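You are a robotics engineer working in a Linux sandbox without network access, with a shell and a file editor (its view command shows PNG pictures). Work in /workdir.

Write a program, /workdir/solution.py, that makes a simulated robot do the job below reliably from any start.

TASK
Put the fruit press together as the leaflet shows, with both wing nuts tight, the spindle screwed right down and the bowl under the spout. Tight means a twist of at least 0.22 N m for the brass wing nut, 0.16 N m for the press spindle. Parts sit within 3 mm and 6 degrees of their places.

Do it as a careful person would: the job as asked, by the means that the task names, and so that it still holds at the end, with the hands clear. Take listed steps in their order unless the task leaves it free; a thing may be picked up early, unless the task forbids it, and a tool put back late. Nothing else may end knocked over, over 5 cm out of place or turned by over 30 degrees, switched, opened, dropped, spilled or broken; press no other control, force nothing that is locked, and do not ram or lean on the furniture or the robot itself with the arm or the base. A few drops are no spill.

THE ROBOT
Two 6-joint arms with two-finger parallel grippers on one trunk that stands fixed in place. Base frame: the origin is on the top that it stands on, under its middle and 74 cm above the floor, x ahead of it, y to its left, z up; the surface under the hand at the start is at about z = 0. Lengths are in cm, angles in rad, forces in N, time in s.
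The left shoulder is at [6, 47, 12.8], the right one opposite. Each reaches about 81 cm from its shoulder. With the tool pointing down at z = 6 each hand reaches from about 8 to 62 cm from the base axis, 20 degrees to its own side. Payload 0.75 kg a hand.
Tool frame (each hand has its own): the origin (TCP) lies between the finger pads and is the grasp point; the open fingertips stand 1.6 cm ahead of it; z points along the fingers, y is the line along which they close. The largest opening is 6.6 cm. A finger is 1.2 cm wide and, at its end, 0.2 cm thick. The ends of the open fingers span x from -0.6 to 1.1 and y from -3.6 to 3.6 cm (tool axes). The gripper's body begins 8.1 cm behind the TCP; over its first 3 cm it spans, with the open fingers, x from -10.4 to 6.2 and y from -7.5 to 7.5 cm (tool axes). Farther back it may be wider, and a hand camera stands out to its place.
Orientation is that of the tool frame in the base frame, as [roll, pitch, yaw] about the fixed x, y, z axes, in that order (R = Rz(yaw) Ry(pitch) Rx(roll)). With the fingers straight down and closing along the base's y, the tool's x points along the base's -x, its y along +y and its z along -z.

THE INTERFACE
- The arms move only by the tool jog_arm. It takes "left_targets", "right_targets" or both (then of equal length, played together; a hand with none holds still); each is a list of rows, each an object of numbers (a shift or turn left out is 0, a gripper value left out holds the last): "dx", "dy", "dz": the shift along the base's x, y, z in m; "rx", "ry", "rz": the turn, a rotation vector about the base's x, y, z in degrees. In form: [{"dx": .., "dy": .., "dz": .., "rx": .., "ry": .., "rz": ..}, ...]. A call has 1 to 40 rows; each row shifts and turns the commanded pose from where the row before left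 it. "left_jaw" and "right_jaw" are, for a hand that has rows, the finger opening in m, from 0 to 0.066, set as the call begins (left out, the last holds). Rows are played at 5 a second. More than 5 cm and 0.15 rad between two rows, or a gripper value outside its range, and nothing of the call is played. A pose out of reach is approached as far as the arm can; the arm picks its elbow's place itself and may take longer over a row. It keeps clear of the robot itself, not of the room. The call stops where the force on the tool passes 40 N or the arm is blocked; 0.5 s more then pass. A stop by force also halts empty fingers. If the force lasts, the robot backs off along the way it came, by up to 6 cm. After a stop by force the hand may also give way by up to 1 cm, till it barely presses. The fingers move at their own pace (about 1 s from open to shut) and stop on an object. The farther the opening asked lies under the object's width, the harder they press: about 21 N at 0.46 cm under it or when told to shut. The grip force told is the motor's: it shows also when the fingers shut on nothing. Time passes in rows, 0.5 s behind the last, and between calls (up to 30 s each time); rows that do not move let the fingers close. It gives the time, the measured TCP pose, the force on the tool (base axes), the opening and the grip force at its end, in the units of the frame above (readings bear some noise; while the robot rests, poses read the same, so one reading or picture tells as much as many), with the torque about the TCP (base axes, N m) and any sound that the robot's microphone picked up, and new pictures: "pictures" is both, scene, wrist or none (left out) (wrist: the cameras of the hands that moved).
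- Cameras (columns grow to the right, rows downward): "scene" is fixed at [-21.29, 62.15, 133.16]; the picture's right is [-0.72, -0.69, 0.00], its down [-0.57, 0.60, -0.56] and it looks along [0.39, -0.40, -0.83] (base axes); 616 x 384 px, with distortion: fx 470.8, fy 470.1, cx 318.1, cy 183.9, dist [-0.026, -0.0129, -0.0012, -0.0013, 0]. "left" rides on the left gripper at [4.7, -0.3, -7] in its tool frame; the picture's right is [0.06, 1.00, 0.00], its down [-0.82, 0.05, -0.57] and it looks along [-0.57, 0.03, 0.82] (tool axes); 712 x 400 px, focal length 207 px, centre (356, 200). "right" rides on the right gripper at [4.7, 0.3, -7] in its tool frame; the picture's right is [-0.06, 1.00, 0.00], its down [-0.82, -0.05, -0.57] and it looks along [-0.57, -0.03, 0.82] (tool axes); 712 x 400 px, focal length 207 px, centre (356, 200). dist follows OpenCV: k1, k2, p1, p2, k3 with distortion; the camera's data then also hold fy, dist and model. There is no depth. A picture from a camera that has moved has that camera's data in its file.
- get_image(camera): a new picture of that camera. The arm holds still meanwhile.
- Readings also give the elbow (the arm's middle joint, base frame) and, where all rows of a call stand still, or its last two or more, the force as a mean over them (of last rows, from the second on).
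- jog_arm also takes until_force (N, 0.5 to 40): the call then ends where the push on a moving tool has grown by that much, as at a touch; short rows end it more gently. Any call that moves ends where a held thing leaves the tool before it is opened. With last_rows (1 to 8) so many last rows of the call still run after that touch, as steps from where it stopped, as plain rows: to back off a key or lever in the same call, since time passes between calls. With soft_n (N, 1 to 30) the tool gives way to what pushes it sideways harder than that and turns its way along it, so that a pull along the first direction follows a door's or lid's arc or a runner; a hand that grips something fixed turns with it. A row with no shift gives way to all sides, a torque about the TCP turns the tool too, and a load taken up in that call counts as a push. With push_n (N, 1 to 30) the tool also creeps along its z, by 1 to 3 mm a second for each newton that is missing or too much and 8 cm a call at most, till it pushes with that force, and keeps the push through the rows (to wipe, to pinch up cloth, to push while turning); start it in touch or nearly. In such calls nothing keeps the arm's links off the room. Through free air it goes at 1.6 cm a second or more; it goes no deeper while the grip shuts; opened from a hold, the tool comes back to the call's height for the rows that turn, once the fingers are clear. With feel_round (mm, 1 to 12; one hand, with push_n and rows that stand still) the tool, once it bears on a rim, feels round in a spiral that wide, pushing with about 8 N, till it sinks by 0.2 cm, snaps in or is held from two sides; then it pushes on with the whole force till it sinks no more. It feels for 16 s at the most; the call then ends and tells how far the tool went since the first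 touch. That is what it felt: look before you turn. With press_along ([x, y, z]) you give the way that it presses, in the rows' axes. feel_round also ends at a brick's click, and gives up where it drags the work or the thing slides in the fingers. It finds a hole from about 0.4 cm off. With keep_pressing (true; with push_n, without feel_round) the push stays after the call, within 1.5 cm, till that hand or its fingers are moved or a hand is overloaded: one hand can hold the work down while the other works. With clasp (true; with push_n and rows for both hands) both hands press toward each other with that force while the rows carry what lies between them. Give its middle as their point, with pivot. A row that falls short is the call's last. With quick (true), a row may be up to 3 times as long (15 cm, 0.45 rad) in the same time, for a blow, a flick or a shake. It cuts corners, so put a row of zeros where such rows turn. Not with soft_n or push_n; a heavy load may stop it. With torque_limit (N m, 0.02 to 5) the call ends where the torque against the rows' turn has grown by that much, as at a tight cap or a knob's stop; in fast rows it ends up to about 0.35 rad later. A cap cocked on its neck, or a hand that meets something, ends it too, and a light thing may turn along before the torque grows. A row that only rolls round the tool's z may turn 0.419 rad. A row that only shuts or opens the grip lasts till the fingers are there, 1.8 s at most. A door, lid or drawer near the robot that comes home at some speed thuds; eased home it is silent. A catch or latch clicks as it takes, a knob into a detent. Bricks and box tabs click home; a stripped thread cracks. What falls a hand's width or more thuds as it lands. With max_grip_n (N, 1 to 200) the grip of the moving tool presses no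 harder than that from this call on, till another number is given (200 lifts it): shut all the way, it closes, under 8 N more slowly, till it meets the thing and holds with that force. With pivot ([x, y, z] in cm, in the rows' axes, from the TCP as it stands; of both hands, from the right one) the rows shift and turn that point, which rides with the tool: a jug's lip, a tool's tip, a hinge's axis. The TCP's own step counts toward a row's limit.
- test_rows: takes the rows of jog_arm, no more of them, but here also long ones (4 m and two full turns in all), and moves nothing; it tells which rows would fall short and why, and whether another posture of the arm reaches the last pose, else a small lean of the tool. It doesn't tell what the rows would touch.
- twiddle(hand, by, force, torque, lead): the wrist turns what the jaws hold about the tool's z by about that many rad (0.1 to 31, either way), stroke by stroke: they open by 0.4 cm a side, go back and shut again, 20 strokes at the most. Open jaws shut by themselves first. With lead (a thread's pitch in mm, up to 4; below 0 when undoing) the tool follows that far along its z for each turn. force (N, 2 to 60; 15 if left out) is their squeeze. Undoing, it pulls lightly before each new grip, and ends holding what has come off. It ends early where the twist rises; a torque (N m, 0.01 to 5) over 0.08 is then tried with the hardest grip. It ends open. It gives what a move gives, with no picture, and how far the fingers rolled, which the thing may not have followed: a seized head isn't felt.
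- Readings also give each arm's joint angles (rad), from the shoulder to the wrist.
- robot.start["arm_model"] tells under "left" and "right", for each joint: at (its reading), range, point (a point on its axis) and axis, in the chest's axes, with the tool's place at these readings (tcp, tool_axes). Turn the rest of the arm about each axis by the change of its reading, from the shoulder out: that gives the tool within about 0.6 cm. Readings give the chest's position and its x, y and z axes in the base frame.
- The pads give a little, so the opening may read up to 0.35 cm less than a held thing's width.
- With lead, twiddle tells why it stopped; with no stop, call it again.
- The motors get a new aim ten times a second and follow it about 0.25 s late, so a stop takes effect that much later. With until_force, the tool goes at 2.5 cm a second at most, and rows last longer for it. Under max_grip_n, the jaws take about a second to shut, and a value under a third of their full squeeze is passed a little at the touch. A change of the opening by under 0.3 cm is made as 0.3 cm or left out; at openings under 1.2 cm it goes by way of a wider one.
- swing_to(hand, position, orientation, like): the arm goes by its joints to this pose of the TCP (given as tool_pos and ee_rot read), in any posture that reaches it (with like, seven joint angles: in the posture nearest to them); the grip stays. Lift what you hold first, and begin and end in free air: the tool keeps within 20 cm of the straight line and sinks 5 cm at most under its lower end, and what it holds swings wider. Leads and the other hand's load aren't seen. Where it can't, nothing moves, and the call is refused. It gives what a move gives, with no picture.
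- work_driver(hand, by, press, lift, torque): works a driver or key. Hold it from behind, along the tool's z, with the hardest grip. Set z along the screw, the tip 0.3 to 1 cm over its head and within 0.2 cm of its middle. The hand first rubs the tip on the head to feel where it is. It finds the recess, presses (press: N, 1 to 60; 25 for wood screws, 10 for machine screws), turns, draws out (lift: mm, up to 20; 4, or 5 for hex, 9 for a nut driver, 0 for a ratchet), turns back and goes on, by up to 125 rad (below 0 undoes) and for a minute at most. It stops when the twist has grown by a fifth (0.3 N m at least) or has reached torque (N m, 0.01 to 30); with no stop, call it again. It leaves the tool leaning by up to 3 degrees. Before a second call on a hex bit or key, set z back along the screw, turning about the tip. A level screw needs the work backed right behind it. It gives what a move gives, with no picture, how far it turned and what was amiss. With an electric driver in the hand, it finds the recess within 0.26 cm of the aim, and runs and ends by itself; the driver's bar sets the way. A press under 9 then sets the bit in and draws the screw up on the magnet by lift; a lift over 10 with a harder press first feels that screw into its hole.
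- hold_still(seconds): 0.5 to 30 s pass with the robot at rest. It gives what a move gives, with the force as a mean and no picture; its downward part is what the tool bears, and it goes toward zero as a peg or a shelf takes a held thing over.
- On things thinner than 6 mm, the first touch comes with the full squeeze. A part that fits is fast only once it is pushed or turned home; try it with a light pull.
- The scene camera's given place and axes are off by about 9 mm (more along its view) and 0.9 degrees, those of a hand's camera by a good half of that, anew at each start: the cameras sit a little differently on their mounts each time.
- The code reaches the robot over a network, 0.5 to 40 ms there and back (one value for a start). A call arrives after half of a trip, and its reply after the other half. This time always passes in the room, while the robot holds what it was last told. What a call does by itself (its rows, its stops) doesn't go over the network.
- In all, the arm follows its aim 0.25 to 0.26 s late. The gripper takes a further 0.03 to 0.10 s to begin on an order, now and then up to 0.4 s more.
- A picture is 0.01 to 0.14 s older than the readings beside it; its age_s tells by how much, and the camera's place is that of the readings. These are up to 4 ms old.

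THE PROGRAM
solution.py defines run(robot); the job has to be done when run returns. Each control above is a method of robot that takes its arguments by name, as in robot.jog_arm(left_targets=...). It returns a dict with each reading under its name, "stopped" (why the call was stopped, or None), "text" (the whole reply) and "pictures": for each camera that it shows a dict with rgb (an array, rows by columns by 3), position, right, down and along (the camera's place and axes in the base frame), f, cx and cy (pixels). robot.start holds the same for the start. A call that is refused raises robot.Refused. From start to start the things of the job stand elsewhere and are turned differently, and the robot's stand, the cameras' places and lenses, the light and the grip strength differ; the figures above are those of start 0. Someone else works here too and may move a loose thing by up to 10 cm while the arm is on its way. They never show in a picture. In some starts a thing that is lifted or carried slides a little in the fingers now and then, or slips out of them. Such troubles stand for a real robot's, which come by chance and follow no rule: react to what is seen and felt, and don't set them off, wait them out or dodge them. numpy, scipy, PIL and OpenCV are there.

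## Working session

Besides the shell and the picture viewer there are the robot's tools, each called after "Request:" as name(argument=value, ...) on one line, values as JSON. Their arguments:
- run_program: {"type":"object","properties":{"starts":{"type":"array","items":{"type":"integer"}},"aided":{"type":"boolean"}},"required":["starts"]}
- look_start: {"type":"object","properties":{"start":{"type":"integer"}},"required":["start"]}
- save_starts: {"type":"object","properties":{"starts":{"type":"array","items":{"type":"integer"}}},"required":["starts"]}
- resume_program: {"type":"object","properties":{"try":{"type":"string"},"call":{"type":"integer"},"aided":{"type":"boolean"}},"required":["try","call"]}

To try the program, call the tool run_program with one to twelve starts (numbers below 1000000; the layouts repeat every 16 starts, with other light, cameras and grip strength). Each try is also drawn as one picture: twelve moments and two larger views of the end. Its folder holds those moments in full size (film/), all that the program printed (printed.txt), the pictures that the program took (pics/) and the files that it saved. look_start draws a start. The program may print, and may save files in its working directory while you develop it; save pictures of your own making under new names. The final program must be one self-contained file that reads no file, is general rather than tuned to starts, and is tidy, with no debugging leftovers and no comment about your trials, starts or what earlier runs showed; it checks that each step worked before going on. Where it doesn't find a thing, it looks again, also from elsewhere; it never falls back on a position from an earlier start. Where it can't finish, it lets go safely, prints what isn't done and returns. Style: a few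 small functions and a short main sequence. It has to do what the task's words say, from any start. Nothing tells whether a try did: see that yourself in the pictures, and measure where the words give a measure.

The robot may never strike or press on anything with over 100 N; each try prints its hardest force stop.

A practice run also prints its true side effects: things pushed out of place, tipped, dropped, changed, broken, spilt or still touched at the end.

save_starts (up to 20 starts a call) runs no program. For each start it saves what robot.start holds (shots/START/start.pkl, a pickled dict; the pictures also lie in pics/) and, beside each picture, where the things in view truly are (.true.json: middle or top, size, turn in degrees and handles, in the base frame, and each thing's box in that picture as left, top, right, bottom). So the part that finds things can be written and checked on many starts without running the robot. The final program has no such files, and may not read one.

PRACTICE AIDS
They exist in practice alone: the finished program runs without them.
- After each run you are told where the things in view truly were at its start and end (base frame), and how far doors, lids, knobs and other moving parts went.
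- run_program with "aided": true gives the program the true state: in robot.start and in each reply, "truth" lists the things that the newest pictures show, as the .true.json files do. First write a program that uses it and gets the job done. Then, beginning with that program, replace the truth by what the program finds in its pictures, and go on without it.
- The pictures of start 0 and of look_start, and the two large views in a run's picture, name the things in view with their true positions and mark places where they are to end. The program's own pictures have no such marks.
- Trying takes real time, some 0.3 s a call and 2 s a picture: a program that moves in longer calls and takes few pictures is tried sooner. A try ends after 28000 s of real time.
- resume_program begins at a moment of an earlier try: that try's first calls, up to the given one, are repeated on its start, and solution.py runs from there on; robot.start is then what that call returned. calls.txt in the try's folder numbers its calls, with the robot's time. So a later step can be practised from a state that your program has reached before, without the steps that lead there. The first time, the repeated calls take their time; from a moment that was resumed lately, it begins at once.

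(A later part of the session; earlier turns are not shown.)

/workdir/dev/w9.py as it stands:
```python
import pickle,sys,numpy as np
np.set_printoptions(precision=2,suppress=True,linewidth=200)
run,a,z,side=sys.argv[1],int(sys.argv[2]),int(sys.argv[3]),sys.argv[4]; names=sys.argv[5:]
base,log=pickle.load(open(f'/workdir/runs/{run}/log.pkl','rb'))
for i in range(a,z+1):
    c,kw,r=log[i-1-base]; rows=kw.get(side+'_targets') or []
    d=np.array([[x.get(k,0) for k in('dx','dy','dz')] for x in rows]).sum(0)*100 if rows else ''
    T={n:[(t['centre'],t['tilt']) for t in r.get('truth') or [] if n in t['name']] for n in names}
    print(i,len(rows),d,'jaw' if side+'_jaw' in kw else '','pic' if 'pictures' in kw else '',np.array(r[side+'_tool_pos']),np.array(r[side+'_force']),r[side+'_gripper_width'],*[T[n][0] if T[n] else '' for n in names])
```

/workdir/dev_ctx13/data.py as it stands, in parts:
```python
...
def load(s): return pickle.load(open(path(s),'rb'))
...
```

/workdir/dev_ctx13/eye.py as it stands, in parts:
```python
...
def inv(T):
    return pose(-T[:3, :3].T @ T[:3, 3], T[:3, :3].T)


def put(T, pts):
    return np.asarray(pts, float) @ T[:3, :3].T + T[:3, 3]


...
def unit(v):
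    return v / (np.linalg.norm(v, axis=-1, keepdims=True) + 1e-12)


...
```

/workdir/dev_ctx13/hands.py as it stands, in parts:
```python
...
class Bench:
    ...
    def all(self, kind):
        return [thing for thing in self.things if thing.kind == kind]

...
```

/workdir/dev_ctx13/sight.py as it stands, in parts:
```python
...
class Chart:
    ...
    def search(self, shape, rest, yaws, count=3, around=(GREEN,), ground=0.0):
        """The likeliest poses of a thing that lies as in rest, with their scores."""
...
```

```bash
cd /workdir; sed -n 897,912p runs/052_start123/calls.txt | tr '\n' ';'; echo; grep -n "spindle_in0" runs/049_start113/notes.txt; python dev/w9.py 049_start113 868 892 right spindle; grep -nE "spindle" runs/04[1-9]*/notes.txt | grep -E "MISHAP|RELOC|!!" | cut -c1-200
```

```text
897 1827.3 s jog_arm;898 1828.1 s jog_arm;899 1830.0 s jog_arm;900 1831.1 s jog_arm;901 1832.3 s jog_arm;902 1834.2 s jog_arm;903 1835.3 s jog_arm;904 1836.5 s jog_arm;905 1843.2 s jog_arm;906 1847.2 s jog_arm;907 1847.9 s jog_arm;908 1850.4 s jog_arm;909 1851.1 s jog_arm;910 1854.8 s jog_arm;911 1858.6 s jog_arm;912 1859.4 s jog_arm;
514:[892] KEPT spindle_in0
868 6 [0.65 0.27 2.51]   [ 42.09 -57.68   3.37] [-0.5 -0.3 -2.7] 1.3 
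869 1 [0 0 0]  pic [ 42.11 -57.68   3.39] [ 1.2 -0.8 -4.2] 1.3 
870 40 [-6.72 46.98 29.82]   [ 36.06 -10.67  33.33] [-0.1 -2.5 -2.2] 1.3 
871 17 [ -1.25  11.89 -10.54]   [34.69  1.09 22.52] [ 0.2 -2.  -1. ] 1.3 
872 1 [0 0 0]  pic [34.7   1.12 22.47] [-0.9 -3.  -1.6] 1.3 
873 3 [-0.   -0.3   1.46]   [34.72  1.1  23.28] [-0.9 -2.5 -2.4] 1.3 
874 3 [-0.04 -0.28 -0.23]   [34.73  0.95 23.48] [ 0.5  3.7 -1.5] 1.3 
875 1 [0 0 0]  pic [34.73  0.94 23.47] [0.2 3.3 0.3] 1.3 
876 3 [-0.24  0.39 -1.84]   [34.71  0.9  22.39] [ 0.1  0.8 -0.2] 1.3 
877 3 [-0.21  0.23  0.22]   [34.53  1.07 22.42] [ 0.1 -5.6 -0.6] 1.3 
878 3 [ 0.03 -0.08  0.37]   [34.54  1.03 22.7 ] [-1.  -2.8 -0.8] 1.3 
879 3 [0.01 0.02 0.05]   [34.52  1.09 22.78] [ 0.2  1.4 -0.7] 1.3 
880 3 [ 0.43 -0.22 -0.32]   [34.57  1.04 22.42] [-0.9 -2.7 -0.3] 1.3 
881 6 [ 0.13 -0.12 -1.17]   [34.76  0.88 21.87] [-2.2 -4.4  2. ] 1.3 
882 2 [-0.45  0.5   0.11]   [34.76  0.88 21.87] [-2.5 -8.   1.1] 1.3 
883 3 [-0.02 -0.09 -0.69]   [34.76  0.88 21.86] [-1.2 -1.4  5. ] 1.29 
884 8 [ 0.55 -0.13  0.37]   [34.78  0.9  21.86] [ -4.9 -11.5   2.2] 1.3 
885 4 [0.  0.  0.6]   [34.78  0.9  21.86] [ -4.9 -12.6  -0.4] 1.3 
886 4 [0.  0.  0.6]   [34.78  0.91 21.86] [ -4.4 -12.3  -4.8] 1.29 
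887 4 [0.  0.  0.6]   [34.77  0.9  21.88] [ -6.1 -13.5  -7.9] 1.3 
888 4 [0.  0.  0.6]   [34.76  0.9  21.89] [ -6.4 -13.9 -11.4] 1.32 
889 4 [ 0.   0.  -1.8]   [34.76  0.9  21.89] [-5.  -4.3  1.4] 1.3 
890 5 [0 0 0] jaw  [34.95  1.12 21.92] [-1.  -4.8 -0.2] 2.6 
891 8 [-2.98  1.11  0.51]   [32.18  2.   22.42] [-0.7 -6.3 -1. ] 2.6 
892 1 [0 0 0]  pic [32.17  2.01 22.42] [-1.1 -5.8 -1.4] 2.6 
runs/042_start55/notes.txt:527:[931] MISHAP the spindle is not where it was 
runs/042_start55/notes.txt:531:[935] RELOCATE spindle [ 42.72 -35.2    3.6 ] t2 
runs/042_start55/notes.txt:535:[937] MISHAP the spindle is not where it was 
runs/042_start55/notes.txt:539:[941] RELOCATE spindle [ 42.74 -35.15   3.6 ] t2 
runs/042_start55/notes.txt:544:[945] MISHAP the spindle is not where it was 
runs/042_start55/notes.txt:548:[949] RELOCATE spindle [ 42.74 -35.14   3.6 ] t2 
runs/042_start55/notes.txt:553:[953] MISHAP the spindle is not where it was 
runs/042_start55/notes.txt:557:[957] RELOCATE spindle [ 42.72 -35.11   3.6 ] t2 
runs/042_start55/notes.txt:562:[961] MISHAP the spindle is not where it was 
runs/042_start55/notes.txt:566:[965] RELOCATE spindle [ 42.73 -35.14   3.6 ] t2 
runs/042_start55/notes.txt:571:[969] MISHAP the spindle is not where it was 
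runs/042_start55/notes.txt:575:[973] RELOCATE spindle [ 42.67 -35.15   3.6 ] t3 
runs/042_start55/notes.txt:580:[977] MISHAP the spindle is not where it was 
runs/042_start55/notes.txt:584:[981] RELOCATE spindle [ 42.72 -35.14   3.6 ] t2 
runs/042_start55/notes.txt:589:[985] MISHAP the spindle is not where it was 
runs/042_start55/notes.txt:593:[989] RELOCATE spindle [ 42.72 -35.1    3.6 ] t2 
runs/042_start55/notes.txt:598:[993] MISHAP the spindle is not where it was 
runs/042_start55/notes.txt:602:[997] RELOCATE spindle [ 42.74 -35.1    3.6 ] t1 
runs/042_start55/notes.txt:607:[1001] MISHAP the spindle is not where it was 
runs/042_start55/notes.txt:611:[1005] RELOCATE spindle [ 42.73 -35.13   3.6 ] t2 
runs/042_start55/notes.txt:616:[1009] MISHAP the spindle is not where it was 
runs/042_start55/notes.txt:620:[1013] RELOCATE spindle [ 42.71 -35.14   3.6 ] t2 
runs/042_start55/notes.txt:625:[1017] MISHAP the spindle is not where it was 
runs/042_start55/notes.txt:629:[1021] RELOCATE spindle [ 42.69 -35.12   3.6 ] t2 
runs/042_start55/notes.txt:634:[1025] MISHAP the spindle is not where it was 
runs/042_start55/notes.txt:638:[1029] RELOCATE spindle [ 42.73 -35.17   3.6 ] t2 
runs/042_start55/notes.txt:643:[1033] MISHAP the spindle is not where it was 
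runs/042_start55/notes.txt:647:[1037] RELOCATE spindle [ 42.73 -35.13   3.6 ] t2 
```

```bash
cd /workdir; python - <<'E'
import pickle,glob,re,numpy as np
np.set_printoptions(precision=1,suppress=True)
for d in sorted(glob.glob('/workdir/runs/0[2-4]*/log.pkl')):
    base,log=pickle.load(open(d,'rb'))
    if base: continue
    try: txt=open(d[:-7]+'notes.txt').read()
    except: continue
    P=[(int(a),b) for a,b in re.findall(r'\[(\d+)\] PLAN (\S+)',txt)]
    for i,(c,kw,r) in enumerate(log):
        if r['stopped'] and 'force' not in r['stopped'] and 'torque' not in r['stopped']:
            s='left' if 'left_targets' in kw else 'right'
            j=i
            while j and kw and log[j][1].get(s+'_jaw')!=0: j-=1
            rows=kw[s+'_targets']; dd=np.array([[x.get(k,0) for k in('dx','dy','dz')] for x in rows]).sum(0)*100
            print(d[14:-8],i+1,[b for a,b in P if a<=i][-1:],'rows',len(rows),dd,'since grip %.1f s'%(r['t']-log[j][2]['t']),i-j,'z%.0f'%r[s+'_tool_pos'][2],r['stopped'][:40])
E
```

```text
024_start3 30 ['grid'] rows 7 [ 0.4 -0.3  2.6] since grip 2.6 s 2 z4 stopped in row 7 (left hand): the held t
025_start0 496 ['hoop'] rows 39 [ 28.4 -27.6  12.9] since grip 8.2 s 4 z12 stopped in row 14 (right hand): the held
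025_start1 682 ['nut'] rows 1 [0 0 0] since grip 0.0 s 0 z4 stopped in row 1 (right hand): the held 
025_start3 30 ['grid'] rows 40 [ 11.4 -18.8  27.7] since grip 10.0 s 4 z17 stopped in row 23 (left hand): the held 
031_start6 945 ['spindle'] rows 40 [-8.  41.9 28. ] since grip 5.6 s 4 z12 stopped in row 6 (right hand): the held 
031_start6 963 ['spindle'] rows 40 [-8.6 43.  31.9] since grip 7.9 s 4 z19 stopped in row 17 (right hand): the held
037_start11 453 ['hoop'] rows 3 [ 0.6 -1.5  5.6] since grip 6.7 s 4 z10 stopped in row 3 (left hand): the held t
037_start11 470 ['hoop'] rows 7 [0.5 0.2 3.1] since grip 2.5 s 2 z4 stopped in row 7 (left hand): the held t
037_start11 536 ['beam'] rows 15 [14.1 17.9 16. ] since grip 7.0 s 4 z15 stopped in row 7 (left hand): the held t
037_start12 431 ['hoop'] rows 40 [-22.2 -25.   13.4] since grip 9.1 s 4 z28 stopped in row 23 (left hand): the held 
037_start12 1081 ['spindle'] rows 40 [ 6.9 45.1 17.2] since grip 6.0 s 4 z11 stopped in row 8 (right hand): the held 
037_start12 1225 ['spindle'] rows 6 [ 0.1 -0.1 -2.2] since grip 246.1 s 127 z27 stopped in row 6 (right hand): the arm w
037_start12 1247 ['spindle'] rows 3 [-0.3  0.3 -2. ] since grip 268.1 s 149 z28 stopped in row 3 (right hand): the arm w
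037_start12 1265 ['spindle'] rows 6 [-0.  -0.1 -2.2] since grip 287.9 s 167 z27 stopped in row 6 (right hand): the arm w
037_start12 1280 ['spindle'] rows 6 [-0.1  0.1 -2.2] since grip 304.2 s 182 z27 stopped in row 6 (right hand): the arm w
037_start12 1309 ['spindle'] rows 8 [ 0.2  0.4 -3.5] since grip 333.5 s 211 z28 stopped in row 8 (right hand): the arm w
037_start12 1341 ['spindle'] rows 8 [-0.1  0.3 -3.3] since grip 366.1 s 243 z28 stopped in row 8 (right hand): the arm w
037_start12 1362 ['spindle'] rows 3 [ 0.2  0.3 -2.4] since grip 386.9 s 264 z28 stopped in row 3 (right hand): the arm w
037_start12 1381 ['spindle'] rows 6 [-0.1  0.  -2.2] since grip 408.0 s 283 z27 stopped in row 6 (right hand): the arm w
037_start12 1396 ['spindle'] rows 9 [ 0.1  0.2 -2.8] since grip 425.0 s 298 z28 stopped in row 9 (right hand): the arm w
037_start12 1413 ['spindle'] rows 9 [-0.1  0.6 -3.7] since grip 443.9 s 315 z28 stopped in row 9 (right hand): the arm w
037_start12 1430 ['spindle'] rows 8 [ 0.2  0.3 -3.4] since grip 463.2 s 332 z28 stopped in row 8 (right hand): the arm w
037_start12 1458 ['spindle'] rows 6 [-0.5 -0.3 -0.7] since grip 493.0 s 360 z26 stopped in row 6 (right hand): the arm w
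037_start12 1476 ['spindle'] rows 2 [-0.6 -1.   0.6] since grip 515.6 s 378 z26 stopped in row 2 (right hand): the arm w
037_start12 1488 ['spindle'] rows 8 [ 0.2  0.2 -3.6] since grip 529.9 s 390 z28 stopped in row 8 (right hand): the arm w
037_start12 1522 ['spindle'] rows 8 [-0.1  0.4 -3.5] since grip 565.4 s 424 z28 stopped in row 8 (right hand): the arm w
037_start12 1558 ['spindle'] rows 3 [-0.5 -0.8  0.5] since grip 603.5 s 460 z26 stopped in row 3 (right hand): the arm w
037_start12 1570 ['spindle'] rows 7 [ 0.1 -0.1 -1.4] since grip 618.4 s 472 z26 stopped in row 7 (right hand): the arm w
037_start12 1578 ['spindle'] rows 8 [ 0.3  0.2 -3.4] since grip 629.2 s 480 z28 stopped in row 8 (right hand): the arm w
037_start12 1595 ['spindle'] rows 6 [-0.1 -0.  -2.2] since grip 647.5 s 497 z27 stopped in row 6 (right hand): the arm w
037_start13 640 ['beam'] rows 10 [-19.9  -1.3   1.4] since grip 118.5 s 46 z32 stopped in row 10 (right hand): the arm 
037_start14 600 ['nut'] rows 19 [-8.5 25.9 -0.6] since grip 8.1 s 4 z7 stopped in row 17 (left hand): the held 
039_start18 157 ['stave'] rows 9 [ 0.3 -0.2  3.9] since grip 2.8 s 2 z11 stopped in row 8 (left hand): the held t
039_start19 35 [] rows 10 [-20.9  -2.5   1. ] since grip 104.4 s 34 z28 stopped in row 5 (right hand): the arm w
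039_start26 691 ['nut'] rows 40 [-17.6 -38.5 -15. ] since grip 361.0 s 156 z9 stopped in row 40 (right hand): the arm 
039_start27 1005 ['spindle'] rows 2 [0.  0.3 0.3] since grip 27.8 s 16 z21 stopped in row 2 (right hand): the held 
039_start28 959 ['nut'] rows 34 [0. 0. 0.] since grip 365.0 s 166 z19 stopped in row 4 (left hand): the held t
039_start29 340 ['stave'] rows 39 [-21.8 -31.5   5.8] since grip 10.7 s 4 z25 stopped in row 27 (left hand): the held 
039_start31 720 ['nut'] rows 18 [-13.3 -17.5 -37.6] since grip 27.1 s 9 z17 stopped in row 10 (right hand): the held
041_start16 505 ['hoop'] rows 27 [-53.2 -22.7  -0.6] since grip 10.3 s 4 z8 stopped in row 24 (left hand): the held 
041_start19 30 ['grid'] rows 7 [ 0.5 -0.5  2.6] since grip 3.0 s 2 z4 stopped in row 7 (left hand): the held t
041_start22 112 ['plate'] rows 35 [ 0.4 22.   8.1] since grip 7.5 s 4 z20 stopped in row 13 (right hand): the held
041_start41 1098 ['bowl'] rows 27 [ 3.3 19.   0.3] since grip 5.2 s 4 z8 stopped in row 6 (right hand): the held 
042_start48 421 ['stave'] rows 26 [23.1 -4.5  6.4] since grip 6.0 s 4 z13 stopped in row 5 (right hand): the held 
042_start48 561 ['hoop'] rows 40 [ 20.5 -26.9  12.8] since grip 10.9 s 4 z26 stopped in row 26 (right hand): the held
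042_start50 96 ['block'] rows 40 [20.9 27.6 25.1] since grip 6.7 s 4 z9 stopped in row 9 (right hand): the held 
042_start50 370 ['hoop'] rows 35 [-15.6 -54.7  12.7] since grip 8.6 s 4 z25 stopped in row 18 (left hand): the held 
042_start51 30 ['grid'] rows 40 [  7.3 -19.5  26.4] since grip 8.0 s 4 z11 stopped in row 13 (left hand): the held 
042_start51 48 ['grid'] rows 28 [ 15.3 -24.3   5.8] since grip 6.9 s 4 z15 stopped in row 6 (left hand): the held t
042_start51 73 ['grid'] rows 22 [ 10.9 -24.7   5.9] since grip 7.6 s 4 z21 stopped in row 8 (left hand): the held t
042_start52 504 ['hoop'] rows 40 [-25.6 -46.2  16.4] since grip 6.7 s 4 z10 stopped in row 8 (left hand): the held t
042_start52 524 ['hoop'] rows 40 [-27.2 -39.   22. ] since grip 11.4 s 4 z30 stopped in row 31 (left hand): the held 
042_start55 413 ['beam'] rows 10 [-0.2  0.4  4.7] since grip 2.9 s 2 z5 stopped in row 8 (right hand): the held 
042_start60 286 ['stave'] rows 9 [ 0.5 -0.1  3.9] since grip 3.2 s 2 z11 stopped in row 9 (right hand): the held 
044_start68 530 ['beam'] rows 26 [-15.8  33.8  16.3] since grip 7.5 s 4 z17 stopped in row 9 (right hand): the held 
044_start69 443 ['hoop'] rows 40 [-28.8 -35.1  23.5] since grip 6.6 s 4 z9 stopped in row 7 (left hand): the held t
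044_start70 381 ['beam'] rows 10 [ 0.7 -0.3  4.9] since grip 3.4 s 2 z5 stopped in row 10 (right hand): the held
044_start72 31 ['grid'] rows 18 [ -6.2 -17.2  -0.9] since grip 5.7 s 4 z6 stopped in row 6 (left hand): the held t
044_start72 118 ['plate'] rows 7 [0.4 0.3 2.7] since grip 3.0 s 2 z6 stopped in row 7 (right hand): the held 
044_start76 715 ['nut'] rows 3 [0.1 0.1 1.3] since grip 334.7 s 161 z21 stopped in row 3 (right hand): the held 
045_start80 550 ['hoop'] rows 34 [-53.3 -22.8  -0.2] since grip 9.3 s 4 z12 stopped in row 19 (left hand): the held 
045_start84 452 ['beam'] rows 26 [-15.7  33.3  16.1] since grip 6.9 s 4 z15 stopped in row 7 (right hand): the held 
045_start85 385 ['hoop'] rows 39 [-26.2 -38.9  13.6] since grip 7.0 s 4 z9 stopped in row 9 (left hand): the held t
045_start89 28 ['grid'] rows 7 [ 0.4 -0.7  2.6] since grip 2.8 s 2 z4 stopped in row 7 (left hand): the held t
045_start91 1184 ['bowl'] rows 40 [ 4.8 24.3  1.7] since grip 5.8 s 4 z10 stopped in row 8 (right hand): the held 
047_start96 521 ['hoop'] rows 32 [ 28.2 -27.3  12.8] since grip 8.0 s 4 z13 stopped in row 9 (right hand): the held 
049_start104 583 ['hoop'] rows 26 [-42.5 -21.5  -0.1] since grip 7.3 s 4 z12 stopped in row 9 (left hand): the held t
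049_start114 413 ['beam'] rows 19 [18.2 20.7 16.9] since grip 7.3 s 4 z15 stopped in row 7 (left hand): the held t
```

```bash
cd /workdir; python dev/w9.py 039_start27 990 1006 right spindle; awk -F'[][]' '$2>=984 && $2<=1012' runs/039_start27/notes.txt | cut -c1-190; grep -n -B2 -A12 "spindle" dev/plan.py | sed -n 1,60p
```

```text
990 2 [0 0 0]   [ 36.04 -52.01   2.78] [ 0.3 -1.3  1.8] 1.3 
991 6 [ 0.63 -0.41  2.39]   [ 36.08 -52.06   4.08] [-0.3  0.2 -3.4] 1.3 
992 1 [0 0 0]  pic [ 36.1  -52.06   4.1 ] [ 0.  -0.4 -2.9] 1.3 
993 40 [-2.46 54.45 21.33]   [34.12  1.95 25.04] [-1.1 -5.  -1.6] 1.3 
994 4 [ 0.91  1.24 -3.12]   [34.94  3.15 21.95] [-1.6 -4.4 -1.3] 1.3 
995 1 [0 0 0]  pic [34.95  3.16 21.96] [-1.1 -4.5 -0.5] 1.3 
996 3 [-0.47 -0.17  1.75]   [35.02  3.08 22.57] [ 1.5  2.4 -3.2] 1.3 
997 3 [-0.04 -0.15  0.06]   [35.    3.03 22.6 ] [ 1.   2.1 -3.2] 1.3 
998 1 [0 0 0]  pic [34.99  3.02 22.62] [ 0.3  2.5 -2.3] 1.3 
999 3 [ 0.64 -0.34 -1.88]   [35.26  2.73 22.49] [-0.3  0.8  0.2] 1.3 
1000 3 [-0.12  0.16 -0.54]   [35.16  2.9  22.  ] [-0.6  1.2 -0.2] 1.3 
1001 3 [0.01 0.04 0.03]   [35.15  2.87 21.92] [-0.6  0.6  0.3] 1.3 
1002 3 [0.   0.06 0.05]   [35.13  2.97 21.76] [ 0.3  1.8 -0.2] 1.3 
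1003 3 [ 0.05 -0.01  0.31]   [35.15  2.85 21.72] [-0.1 -2.9 -1.8] 1.3 
1004 6 [-0.42  0.08 -1.29]   [35.16  2.89 21.24] [ 0.8 -1.3  1.4] 1.3 
1005 2 [0.   0.27 0.3 ]   [34.73  3.11 21.04] [ 0.1 -2.3  0.3] 0.0 
1006 3 [0 0 0]   [34.73  3.11 21.05] [-0.1 -1.5 -0.3] 0.0 
[985] spot spindle 0.56 [ 0.1  0.4 -6.5 -2.6  4.1 -0.1]
[988] at grasp [-0.2 -0.1  0.4  0.1  0.2  0. ] [-0.4  0.3  1.6]
[990] width 1.3
[992] held [0.6  0.57 0.57 0.51] [-0.6 -0.   1.1  0.7  2.2  0.2] 
[992] travel right [1.2, 2.1, 1.1] 43
[995] held [0.65 0.62 0.22 0.55] [ 0.1  0.1  0.1 -0.2 -0.  -0.2] 
[995] press 0.32 [-0.6 -1.2 -0.8  0.   0.2 -0.2]
[997] hover [-0.   1.1 -0.9  0.1  0.2 -0. ] 
[998] held [0.64 0.61 0.24 0.54] [ 0.   0.   0.  -0.  -0.  -0.1] 
[998] press 0.33 [ 0.7 -1.2 -0.8  0.   0.2 -0.2]
[1003] hover [ 0.  -0.7 -3.  -0.1  0.5  0.3] 
[1004] lower -0.15 [ 0.4 -0.3  0.4 -0.2 -0.4  0.1] [ 0.8 -1.3  1.4] 
[1005] !! '' stopped in row 2 (right hand): the held thing left the tool; the commanded pose is now the measured one ['heard: thud']
[1005] MISHAP stopped in row 2 (right hand): the held thing left the tool; the commanded pose is now the measured one 
[1007] travel right [3.1, 3.0] 30
[1008] travel left [3.1] 16
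[1010] travel left [3.1] 8
[1012] travel left [3.1] 14
134-    nut=grips((0, 0, 0.25), (0, 180), 1.84, 3.4, tilts=TILTS[:7], ease=18)
135-    + grips((0, 0, 0.9), (90, 270), 4.46, 5.7, tilts=(-24, -16, *TILTS[:4]), cost=5),
136:    spindle=grips((0, 0, 5.1), (0, 180), 2.2, 3.8)
137-    + grips((-0.9, 0, 0.3), (180,), 1.4, 2.6, (0, 180), (-8, 0, 10, 20, 28, 36), 0, LYING, 28)
138-    + grips((-0.9, 0, 0.3), (0,), 1.4, 2.6, (0, 180), (8, 0, -10, -20, -28, -36), 0.5, LYING, -28)
139-    + sum((grips((2.2, y, 0.4), (90, 270), 1.2, 2.6, (0, 180), (-10, 5, 20), 4, LYING) for y in (-2.2, 2.2)), []),
140-    bowl=grips((0, 0, 1.4), range(0, 360, 15), 5.5, 6.6))
141-PINCHES = grips((7.03, 0, 0.7), (90, 270), 1.55, 4.2, range(0, 360, 45), TILTS[:7])
142:LIFT = dict(grid=2, plate=2, block=1.5, stave=3, hoop=2, beam=3.8, nut=1.2, spindle=1.5, bowl=0.5)
143-BACK = 2.8
144-Fall = namedtuple('Fall', 'rest righted grips')
145-
146-
147-def grounded(shape, T):
148-    """How a shape stands on the table over the origin when it is turned as in T."""
149-    corners = put(T, shape.corners)
150-    return pose([*(corners.min(0) + corners.max(0))[:2] / -2, -corners[:, 2].min()]) @ T
151-
152-
153-def tipped(kind, deg, yaw):
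154-    """How a thing, turned by yaw, stands on the table when it is tipped by so many degrees toward x."""
```

```bash
cd /workdir; sed -n 100,135p dev/plan.py; ls runs/039_start27/o | tail -12 | tr '\n' ' '; grep -h -A3 -B6 "caught" runs/04[4579]*/notes.txt | grep -c caught; python - <<'E'
import pickle,glob,re,numpy as np
np.set_printoptions(precision=1,suppress=True,linewidth=200)
for d in sorted(glob.glob('/workdir/runs/04[1-9]*/notes.txt')):
    L=open(d).read().split('\n')
    k=[i for i,l in enumerate(L) if 'PLAN spindle' in l and 'True' in l]
    if not k: continue
    seg=[]
    for l in L[k[0]:]:
        if 'KEPT spindle_in' in l: break
        seg.append(l)
    lo=[l for l in seg if ' lower ' in l]; pr=[l.split()[2] for l in seg if ' press ' in l]
    g=re.search(r'(\S+) (\S+) tilt (\d+)',seg[0])
    print(d[14:-10],g[1][0],g[2],g[3],'press',pr[:2],'lowers',len(lo),[re.search(r'\[([^\]]*)\] \[',l[7:])[1].split()[:3] for l in lo[:2]],'SLID'*any('SLID' in l for l in seg))
E
```

```text
            return [(nodes[b], least[a, b]) for a, b in legs]
        for a, b in set(legs) - set(least):
            gaps = clearance(room, arm, np.linspace(nodes[a], nodes[b], int(length[a, b] / 0.8) + 3), width, load)
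            floor = min([0.3] + [free[k] - 0.1 for k in (a, b) if k < 2])
            least[a, b] = least[b, a] = gaps.min()
            crowding = 12 * np.mean(np.clip(1 - gaps / 3, 0, 1) ** 2)
            cost[a, b] = cost[b, a] = cost[a, b] + length[a, b] * crowding if gaps.min() > floor else np.inf


# ---------------------------------------------------------------- choosing how to take a part

PAD = np.array([0.28, 0, 1.15])
TILTS = (-8, 0, 8, 16, 24, 32, 40, 48, 56)
Grip = namedtuple('Grip', 'T width opening cost')


def grips(low, yaws, width, opening, turns=(0,), tilts=TILTS, cost=0.0, rest=UPRIGHT, best=6, ease=25):
    """Tool poses in a part's frame that bring the fingertips down to the point low, the part lying as in rest."""
    found = []
    for turned, yaw, tilt in itertools.product(turns, yaws, tilts):
        p = np.add(low, [0, 0, 0.55 * np.cos(np.radians(tilt)) + 0.57 * abs(np.sin(np.radians(tilt)))])
        T = at(yaw=turned) @ inv(rest) @ aimed(p, yaw, tilt) @ pose(-PAD)
        found.append(Grip(T, width, opening, cost + ((tilt - best) / ease) ** 2))
    return found


GRIPS = dict(
    grid=grips((0, 0, 0.45), (0, 180), 1.4, 3.2),
    plate=grips((0, 0, 1.8), range(0, 360, 15), 3.14, 5.4),
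    block=grips((0, 0, 0.5), range(0, 360, 90), 4.6, 6.4),
    stave=grips((0, 0, 6), (90, 270), 1.2, 2.6, ease=19) + grips((0, 0, 6.3), (0, 180), 4.4, 5.2, cost=1.5, ease=19)
    + grips((0, 1.1, 6), (90, 270), 1.2, 2.6, (0, 180), cost=0.7, ease=19),
    hoop=grips((7.28, 0, 0.75), (90, 270), 1.15, 2.8, range(0, 360, 45), TILTS[:4]),
    beam=grips((0, 0, 0.25), (0, 180), 3, 4.8) + grips((3, 0, 0.25), (0, 180), 3, 4.8, (0, 180), cost=1.5),
    nut=grips((0, 0, 0.25), (0, 180), 1.84, 3.4, tilts=TILTS[:7], ease=18)
    + grips((0, 0, 0.9), (90, 270), 4.46, 5.7, tilts=(-24, -16, *TILTS[:4]), cost=5),
0931.jpg 0940.jpg 0949.jpg 0958.jpg 0968.jpg 0980.jpg 0983.jpg 0985.jpg 0992.jpg 0995.jpg 0998.jpg 1017.jpg 485
041_start16 r 1.4 26 press ['0.52', '0.52'] lowers 2 [['0.1', '-0.2', '0.2'], ['0.3', '-0.3', '0.2']] 
041_start17 r 1.4 11 press ['0.28', '0.3'] lowers 2 [['0.2', '-0.6', '1.5'], ['0.3', '-1.', '-0.6']] 
041_start22 r 2.2 48 press ['0.48', '0.42'] lowers 2 [['0.3', '1.9', '2.5'], ['0.2', '1.3', '2.']] 
041_start23 r 2.2 47 press ['0.48', '0.48'] lowers 2 [['2.4', '2.1', '0.5'], ['2.2', '1.8', '0.6']] SLID
041_start24 r 1.2 4 press ['0.0', '0.0'] lowers 2 [['0.1', '-0.7', '1.3'], ['0.3', '-0.2', '1.1']] 
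041_start41 r 1.4 29 press ['0.56', '0.52'] lowers 2 [['-0.6', '0.1', '2.3'], ['-0.1', '0.5', '-0.4']] 
041_start42 r 2.2 17 press ['0.44', '0.44'] lowers 2 [['0.1', '-0.5', '-0.7'], ['0.3', '-0.7', '-0.7']] 
041_start43 r 1.4 12 press ['0.4', '0.2'] lowers 5 [['0.2', '0.3', '-0.2'], ['2.4', '-1.2', '-1.6']] SLID
042_start48 r 1.4 26 press ['0.42', '0.38'] lowers 2 [['0.1', '-0.7', '3.1'], ['0.4', '0.2', '0.1']] SLID
042_start49 r 1.4 9 press ['0.3', '0.23'] lowers 2 [['-0.2', '0.6', '0.8'], ['-0.2', '0.7', '0.7']] 
042_start50 r 1.2 6 press ['0.0', '0.0'] lowers 4 [['-0.8', '-0.8', '-0.9'], ['-0.7', '-1.2', '-1.']] SLID
042_start51 r 1.4 27 press ['0.49', '0.56'] lowers 5 [['0.2', '0.1', '4.5'], ['1.3', '-0.3', '4.']] 
042_start53 r 1.2 5 press ['0.04', '0.03'] lowers 2 [['-0.', '-0.1', '0.9'], ['0.9', '-0.3', '0.4']] 
042_start55 r 2.2 48 press [] lowers 0 [] 
042_start56 r 1.2 6 press ['0.06', '0.0'] lowers 2 [['-0.2', '-0.3', '2.'], ['0.3', '-0.5', '2.']] 
042_start60 r 1.4 19 press ['0.57', '0.52'] lowers 5 [['-1.', '-0.3', '5.3'], ['-0.5', '0.2', '1.2']] SLID
042_start61 r 1.4 28 press ['0.53', '0.5'] lowers 2 [['0.7', '-1.2', '-1.1'], ['0.7', '-1.3', '-1.2']] 
042_start62 r 1.2 4 press ['0.0', '0.0'] lowers 2 [['-0.7', '0.9', '1.7'], ['-0.7', '1.2', '0.7']] 
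044_start64 r 1.4 30 press ['0.45', '0.52'] lowers 4 [['0.2', '-1.5', '2.6'], ['1.1', '0.7', '1.7']] SLID
044_start65 r 1.4 19 press ['0.41', '0.41'] lowers 2 [['0.8', '-0.', '2.'], ['1.', '0.2', '1.2']] SLID
044_start67 r 1.4 28 press ['0.49', '0.51'] lowers 6 [['0.', '2.2', '3.1'], ['1.5', '1.5', '2.']] SLID
044_start68 r 1.4 30 press ['0.53', '0.51'] lowers 2 [['1.7', '0.2', '2.1'], ['1.8', '-0.1', '1.9']] 
044_start69 r 1.2 4 press ['0.02', '0.0'] lowers 2 [['1.', '0.3', '0.7'], ['1.7', '0.3', '0.8']] 
044_start70 r 2.2 48 press ['0.51', '0.52'] lowers 4 [['-0.5', '-0.4', '2.6'], ['-1.', '-0.7', '3.8']] 
044_start72 r 1.2 6 press ['0.0', '0.0'] lowers 2 [['0.', '-0.5', '0.8'], ['-0.', '-0.6', '0.8']] 
044_start73 r 1.4 29 press ['0.51', '0.5'] lowers 2 [['1.8', '0.2', '0.3'], ['1.9', '0.3', '0.3']] 
044_start74 r 2.2 16 press ['0.42', '0.45'] lowers 4 [['-1.3', '-1.', '0.9'], ['-0.2', '-2.1', '0.7']] SLID
044_start75 r 1.4 9 press ['0.38', '0.22'] lowers 2 [['0.6', '0.6', '1.'], ['0.9', '0.7', '0.9']] 
044_start76 r 1.4 21 press ['0.4', '0.4'] lowers 2 [['0.8', '-0.3', '0.4'], ['1.', '-0.4', '0.']] 
045_start80 r 1.4 26 press ['0.35', '0.37'] lowers 2 [['0.3', '-1.', '2.7'], ['0.7', '0.5', '-0.2']] 
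045_start81 r 1.4 20 press ['0.42', '0.38'] lowers 6 [['1.5', '1.', '2.2'], ['2.2', '1.1', '1.2']] SLID
045_start82 r 1.2 5 press ['0.0', '0.0'] lowers 6 [['0.3', '-1.6', '-0.2'], ['1.2', '-1.2', '-0.2']] SLID
045_start83 r 1.4 25 press ['0.49', '0.52'] lowers 2 [['1.', '0.1', '1.8'], ['1.3', '0.3', '1.7']] 
045_start84 r 1.4 28 press ['0.52', '0.48'] lowers 2 [['2.', '-1.8', '2.7'], ['0.8', '-0.2', '2.3']] 
045_start85 r 1.2 5 press ['0.09', '0.04'] lowers 2 [['0.9', '-1.4', '2.6'], ['0.6', '-0.3', '0.1']] 
045_start86 r 2.2 48 press ['0.54', '0.52'] lowers 7 [['0.6', '-2.6', '3.6'], ['0.', '-0.3', '1.5']] SLID
045_start87 r 2.2 47 press ['0.52', '0.52'] lowers 3 [['-1.4', '-0.5', '3.6'], ['0.5', '2.1', '0.7']] 
045_start88 r 1.2 5 press ['0.0', '0.0'] lowers 2 [['0.2', '-0.3', '1.7'], ['0.3', '-0.7', '1.7']] 
045_start89 r 1.4 29 press ['0.53', '0.48'] lowers 2 [['0.7', '0.', '1.8'], ['0.1', '-0.1', '1.4']] 
045_start90 r 2.2 16 press ['0.51', '0.47'] lowers 2 [['-0.6', '0.8', '-0.1'], ['-0.8', '0.6', '-0.2']] 
045_start91 r 1.4 11 press ['0.32', '0.27'] lowers 10 [['0.4', '-0.4', '-0.'], ['0.3', '-0.3', '0.']] SLID
047_start100 r 1.4 28 press ['0.51', '0.43'] lowers 5 [['0.8', '-0.', '3.5'], ['0.1', '-0.4', '4.']] 
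047_start101 r 1.2 5 press ['0.13', '0.07'] lowers 5 [['-1.', '-0.9', '1.9'], ['-0.4', '0.2', '2.1']] SLID
047_start102 r 2.2 47 press ['0.41', '0.38'] lowers 2 [['-0.2', '-1.1', '1.1'], ['-0.1', '-0.7', '1.2']] 
047_start103 r 2.2 48 press ['0.39', '0.0'] lowers 2 [['0.', '-0.3', '1.1'], ['0.1', '-0.3', '1.2']] 
047_start92 r 1.4 19 press ['0.34', '0.39'] lowers 2 [['0.5', '0.8', '2.'], ['1.6', '0.5', '0.3']] SLID
047_start93 r 1.4 29 press ['0.52', '0.5'] lowers 2 [['-0.1', '-0.1', '0.9'], ['-0.1', '-0.', '0.7']] 
047_start94 r 1.2 4 press ['0.0', '0.0'] lowers 6 [['-0.9', '-0.4', '0.4'], ['-0.7', '-0.3', '0.5']] SLID
047_start95 r 1.2 5 press ['0.0', '0.0'] lowers 3 [['0.5', '-0.7', '4.'], ['0.9', '-0.9', '1.9']] 
047_start96 r 1.4 29 press ['0.45', '0.46'] lowers 2 [['0.3', '0.3', '1.6'], ['0.4', '0.3', '1.8']] 
047_start97 r 1.4 18 press ['0.42', '0.45'] lowers 3 [['-0.2', '-1.4', '3.8'], ['0.1', '-0.3', '3.1']] 
047_start98 r 1.2 6 press ['0.0', '0.0'] lowers 2 [['-0.5', '-0.3', '3.3'], ['-0.2', '-0.3', '1.8']] SLID
047_start99 r 1.4 28 press ['0.46', '0.5'] lowers 5 [['0.3', '-0.9', '3.9'], ['-0.9', '-0.3', '3.8']] 
049_start104 r 1.2 6 press ['0.0', '0.0'] lowers 2 [['0.3', '0.', '1.3'], ['0.3', '0.1', '1.3']] 
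049_start113 r 1.4 11 press ['0.26', '0.28'] lowers 2 [['0.8', '-1.2', '0.9'], ['0.5', '-1.3', '0.9']] 
049_start114 r 1.2 4 press ['0.0', '0.0'] lowers 4 [['0.5', '0.1', '3.5'], ['0.1', '0.3', '0.5']] SLID
```

```bash
cd /workdir/dev; python - <<'E'
from job import *
import glob,pickle
for f in sorted(glob.glob('/workdir/runs/04[4-9]*/spindle_in0.pkl')):
    n,b=pickle.load(open(f,'rb')); a=b.arms[1]
    if a.grip.width!=1.4: continue
    c=np.array([[0.85,0,1.54],[-0.29,0,1.54]])
    out=[]
    for G in (a.grasp,inv(a.grip.T)):
        p=put(inv(G),c); z=inv(G)[:3,2]; way=unit(z*[1,1,0])
        out.append(np.r_[p@way,p[:,2].mean(),np.degrees(np.arcsin(-z[2]))].round(2))
    print(f[14:-16],'overlap corners, height, tilt',out[0],'planned',out[1], 'stand' if b.all('spindle')[0].origin[2,2]>.9 else b.all('spindle')[0].origin[2,2:].round(2))
E
```

```text
044_start64 overlap corners, height, tilt [ 0.4  -0.14  3.07 28.5 ] planned [ 0.66  0.12  2.92 28.  ] [-0.03  1.25]
044_start65 overlap corners, height, tilt [-0.    0.43  3.05 22.37] planned [ 0.26  0.65  2.97 20.  ] [0.02 0.98]
044_start67 overlap corners, height, tilt [-0.32  0.41  2.64 39.87] planned [ 0.12  0.66  2.92 28.  ] [-0.    1.11]
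044_start68 overlap corners, height, tilt [-0.3   0.23  2.89 27.98] planned [ 0.12  0.66  2.92 28.  ] [-0.03  1.26]
044_start73 overlap corners, height, tilt [ 0.7   0.17  2.84 28.07] planned [ 0.66  0.12  2.92 28.  ] [-0.01  1.17]
044_start75 overlap corners, height, tilt [ 0.29  0.09  3.07 10.05] planned [ 0.64  0.44  3.03 10.  ] [0.01 1.03]
044_start76 overlap corners, height, tilt [ 0.47  0.08  3.06 19.75] planned [ 0.65  0.26  2.97 20.  ] [-0.02  1.21]
045_start80 overlap corners, height, tilt [ 0.84  0.31  2.88 27.88] planned [ 0.66  0.12  2.92 28.  ] [0.04 0.9 ]
045_start81 overlap corners, height, tilt [ 0.35 -0.04  2.94 20.44] planned [ 0.65  0.26  2.97 20.  ] [0.  1.1]
045_start83 overlap corners, height, tilt [-0.05  0.5   2.8  28.62] planned [ 0.12  0.66  2.92 28.  ] [0.05 0.82]
045_start84 overlap corners, height, tilt [-0.22  0.31  2.89 27.87] planned [ 0.12  0.66  2.92 28.  ] [-0.    1.13]
045_start89 overlap corners, height, tilt [ 0.74  0.21  2.87 27.7 ] planned [ 0.66  0.12  2.92 28.  ] [-0.01  1.15]
045_start91 overlap corners, height, tilt [ 0.09 -0.25  2.99 17.3 ] planned [ 0.64  0.44  3.03 10.  ] [-0.02  1.24]
047_start100 overlap corners, height, tilt [-0.17  0.36  2.75 27.91] planned [ 0.12  0.66  2.92 28.  ] [-0.01  1.13]
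047_start92 overlap corners, height, tilt [ 0.81  0.36  2.97 23.3 ] planned [ 0.65  0.26  2.97 20.  ] [0.02 0.97]
047_start93 overlap corners, height, tilt [ 0.33 -0.2   2.94 27.79] planned [ 0.66  0.12  2.92 28.  ] [-0.01  1.16]
047_start96 overlap corners, height, tilt [ 0.49 -0.04  2.82 27.73] planned [ 0.66  0.12  2.92 28.  ] [-0.01  1.18]
047_start97 overlap corners, height, tilt [ 0.23  0.61  2.79 19.52] planned [ 0.26  0.65  2.97 20.  ] [0.03 0.92]
047_start99 overlap corners, height, tilt [ 0.02  0.57  2.85 28.43] planned [ 0.12  0.66  2.92 28.  ] [-0.    1.11]
049_start113 overlap corners, height, tilt [ 0.73  0.53  2.98 10.06] planned [ 0.64  0.44  3.03 10.  ] [-0.02  1.2 ]
```

```bash
cd /workdir; python - <<'E'
import cv2,numpy as np
ims=[cv2.imread(f'runs/039_start27/o/{n}.jpg') for n in ('0985','0992','0998')]
ims=[cv2.resize(i[120:480,340:740],None,fx=1.2,fy=1.2) for i in ims]
p=cv2.imread('runs/052_start123/pics/960_right.png')[::-1,::-1] if 0 else cv2.imread('runs/052_start123/pics/946_right.png')
ims.append(cv2.resize(p[0:240,223:490],(480,432)))
cv2.imwrite('v/m.png',np.vstack([np.hstack(ims[:2]),np.hstack(ims[2:])]))
E
```

```text
(no output)
```

View /workdir/v/m.png

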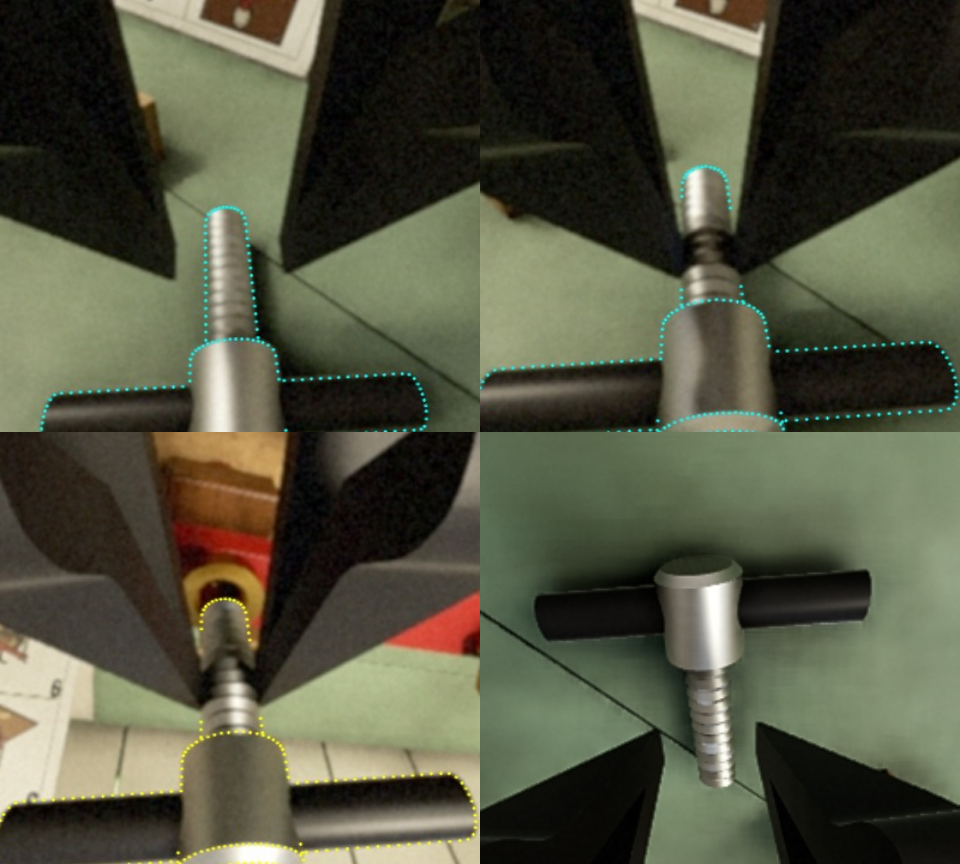

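```bash
cd /workdir; sed -n 1,72p dev/plan.py; sed -n 156,235p dev/plan.py
```

```text
import itertools
from collections import namedtuple
from sight import *
from scipy.sparse.csgraph import dijkstra

# ---------------------------------------------------------------- keeping clear


class Room:
    """A map of heights that tells how near a point comes to anything."""
    CELL, CORNER = 0.2, np.array([-20.0, -100.0])
    STEPS = np.array([0, 1, 2, 4, 6, 9, 13, 18, 25, 35])

    def __init__(self, bodies, extent):
        height = np.zeros((600, 1000), np.float32)
        for corners in sorted((put(T, s['corners']) for shape, T in bodies for s in shape.solids),
                              key=lambda c: c[:, 2].max()):
            ji = np.rint((corners[:, :2] - self.CORNER)[:, ::-1] / self.CELL * 16).astype(np.int32)
            cv2.fillConvexPoly(height, cv2.convexHull(ji), float(corners[:, 2].max()), shift=4)
        back, right = ((np.array([extent[0, 1] + 0.5, extent[1, 0] - 4]) - self.CORNER) / self.CELL).astype(int)
        height[back:], height[:, :max(right, 0)] = 200, 200
        layers = [height]
        for grow in np.diff(self.STEPS):
            layers.append(cv2.dilate(layers[-1], cv2.getStructuringElement(cv2.MORPH_ELLIPSE, (2 * grow + 1,) * 2)))
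        self.layers = np.stack(layers, -1)

    def gap(self, pts):
        ij = np.clip(np.rint((pts[..., :2] - self.CORNER) / self.CELL).astype(int), 0, [599, 999])
        above = pts[..., 2:].astype(np.float32) - self.layers[ij[..., 0], ij[..., 1]]
        return np.minimum(above, (self.STEPS * self.CELL + 0.05).astype(np.float32)).max(-1)


def lattice(xs, ys, zs, step):
    """Points on the faces of a box."""
    axes = [np.linspace(*s, int(np.ceil(abs(s[1] - s[0]) / step)) + 1) for s in (xs, ys, zs)]
    pts = np.stack(np.meshgrid(*axes), -1).reshape(-1, 3)
    return pts[((pts == pts.min(0)) | (pts == pts.max(0))).any(1)]


def finger_points(width):
    rim = [np.r_[s, (s + np.roll(s, 1, 0))[::2] / 2] for s in (FINGER_TIP + [0, 0, 0.15], FINGER_ROOT)]
    pts = np.vstack([rim[0] + share * (rim[1] - rim[0]) for share in (0, 0.1, 0.22, 0.36, 0.52, 0.72, 1)])
    pts = pts + [0, width / 2, 0]
    return np.r_[pts, pts * [1, -1, 1]]


def gripper_points(width):
    roots = lattice((-2.3, 3), (width / 2 + 0.6, width / 2 + 3.2), (-4.8, -7.5), 2.7)
    rail = lattice((-3.4, 6), (-7.4, 7.4), (-8.3, -11.5), 2.5)
    housing = lattice((-10.8, -4), (-2.7, 2.7), (-9.7, -14.5), 2.8)
    return np.r_[roots, roots * [1, -1, 1], rail, housing, lattice((-3.5, 3.5), (-3.5, 3.5), (-14, -21), 3.6)]


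def spread(poses, pts):
    return np.einsum('nij,kj->nki', poses[:, :3, :3], pts) + poses[:, None, :3, 3]


def clearance(room, arm, q, width, load=None):
    """How near the arm, with what it holds, comes to the room at these joint readings."""
    _, fore, tool = links(arm.shoulder + arm.cal[12:15], q + arm.error(q, arm.cal))
    parts = [(tool, finger_points(width), 0), (tool, gripper_points(width), 0.6),
             (fore, np.c_[np.zeros((6, 2)), 6 * np.arange(6)], 4)] + [(tool, load, 0)] * (load is not None)
    return np.min([room.gap(spread(T, pts)).min(1) - radius for T, pts, radius in parts], 0)


def cramp(arm, q):
    """The cost of bringing the knuckles so near the arm's own base that the robot may stop short."""
    knuckles = spread(links(arm.shoulder, q)[2], [[0, -3, -2.8], [0, 3, -2.8]]) - arm.shoulder - [0.8, 0, -10.9]
    return 2.5 * np.clip(16.3 - np.linalg.norm(knuckles, axis=2).min(1), 0, 5)


def route(room, arm, goal, width, load):


def fall(kind, deg, yaw, heights, width, opening, left=0):
    """A way to lie fallen over, the pose from which the thing stands again, and its grips at heights along it.

    The steep grips at the first height swing it up; the others only carry it."""
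    rest = tipped(kind, deg, yaw)
    z = max(0.15, put(rest, SHAPES[kind].corners)[:, 2].max() - 1.8)
    found = [grips((put(rest, (0, 0, height))[0], 0, z), (0, 180), width, opening, rest=rest, ease=40, cost=0.3 * k,
                   tilts=(0, 12, 24) + (42, 48, 52, 56) * (k == 0)) for k, height in enumerate(heights)]
    return Fall(rest, tipped(kind, left, yaw), sum(found, []))


def rolled(deg, left, lows, width, opening):
    """A way for the beam to lie rolled over, the pose from which it rolls back, and its grips at the points lows."""
    rest = tipped('beam', deg, 90)
    found = [grips(low, (90, 270), width, opening, rest=rest, tilts=(0, 12, 24)) for low in lows]
    return Fall(rest, tipped('beam', left, 90), sum(found, []))


def on_edge():
    """The hoop on its edge, the pose from which it sinks flat, and its grips on the sides that are uppermost."""
    rest = tipped('hoop', 90, 0)
    found = grips((0, 0, 14.4), (90, 270), 1.7, 3.2, (-45, 0, 45), (-32, -16, 0, 16, 32), rest=rest, best=0, ease=40)
    return Fall(rest, tipped('hoop', 28, 0), found)


FALLS = dict(hoop=[on_edge()],
             beam=[rolled(90, 45, [(-0.43, y, 1.6) for y in (-2.6, 2.6)], 1.35, 2.6),
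                   rolled(180, 125, [(0, 0, 1.1)], 3, 3.9)],
             stave=[fall('stave', 90, 0, (6, 4, 1.5, 7.2), 4.4, 5.6), fall('stave', 90, 90, (6, 4, 1, 7.2), 1.2, 2.6)],
             block=[fall('block', 90, 0, [1.4], 4.6, 6)],
             nut=[fall('nut', 90, 90, [1.55], 4.46, 5.7), fall('nut', 126, 90, [1.55], 4.46, 5.7, 28)])


def headroom(room, thing):
    """How high a thing has to be lifted to come free: one that lies aslant may be hooked on something."""
    depth = -room.gap(put(thing.T, part_points(thing.shape))).min() if 0.05 < abs(thing.T[2, 2]) < 0.97 else 0
    return np.clip(depth + 0.5, LIFT[thing.kind], 8)


def effort(room, arm, lift, poses, chosen):
    """What it costs to hold a part at each pose (rows) by each chosen grip (columns); inf where it can't be done."""
    cost = np.full((len(poses), len(chosen)), np.inf)
    for k, grip in enumerate(chosen):
        tools = np.array(poses) @ grip.T
        q = arm.solve(np.stack([tools, at(z=lift) @ tools, tools @ at(z=-BACK)]))
        ok = reachable(q, 0.3).all(0) & (tools[:, 2, 2] < 0.05)
        if ok.any():
            q = q[:, ok]
            gap = [clearance(room, arm, row, grip.opening) for row in q]
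            strain = np.clip(span(q).max(0) - REACH + 3, 0, 3) ** 2 / 6 + np.clip(abs(q[0, :, 5]) - 1.9, 0, 1)
            crowding = 2 * np.clip(1 - np.minimum(gap[1], gap[2]) / 1.5, 0, 1) ** 2
            cost[ok, k] = np.where(np.min(gap, 0) > 0.1, strain + crowding + cramp(arm, q[0]), np.inf)
    return cost


def stopovers(room, shape, rest, yaws):
    """Poses on the table in front of the robot in which a thing can be set down with room round it."""
    free = cv2.distanceTransform((room.layers[..., 0] <= 0).astype(np.uint8), cv2.DIST_L2, 5) * room.CELL
    spots, pts, found = np.mgrid[12:50:1.5, -39:40:1.5].reshape(2, -1).T, part_points(shape), []
    for yaw in yaws:
        i, j = np.rint((spots[:, None] + put(at(yaw=yaw) @ rest, pts)[:, :2] - room.CORNER) / room.CELL).astype(int).T
        gap = free[i, j].min(0)
        merit = [np.minimum(gap, 7) - 0.12 * np.hypot(*((spots - (22, y)) * (1, 2)).T) for y in (0, -15, 15, -30, 30)]
        best = {np.where(gap > 1.5, m, -99).argmax() for m in merit}
        found += [at(*spots[k], 0, yaw) @ rest for k in best if gap[k] > 1.5]
    return found


def hops(room, arms, thing, chosen, goals, stops, shunned):
    """The cheapest way to one of the goals, by way of stops: its cost and its first arm, grip and pose's index."""
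    cost = np.block([[effort(room, arm, lift, poses, chosen) for arm in arms]
                     for lift, poses in ((headroom(room, thing), [thing.T]), (LIFT[thing.kind], goals + stops))])
    extra = np.array([4 + grip.cost + sum(1.5 * (g.width == grip.width) + 3 * (abs(g.T - grip.T)[:3, :3].max() < 0.3)
                                          for a, g in shunned if a is arm) for arm in arms for grip in chosen])
    total, before = dijkstra([(row + cost + extra).min(1) for row in cost], indices=0, return_predecessors=True)
    k = 1 + total[1:1 + len(goals)].argmin()
    best = total[k]
    while before[k] > 0:
```

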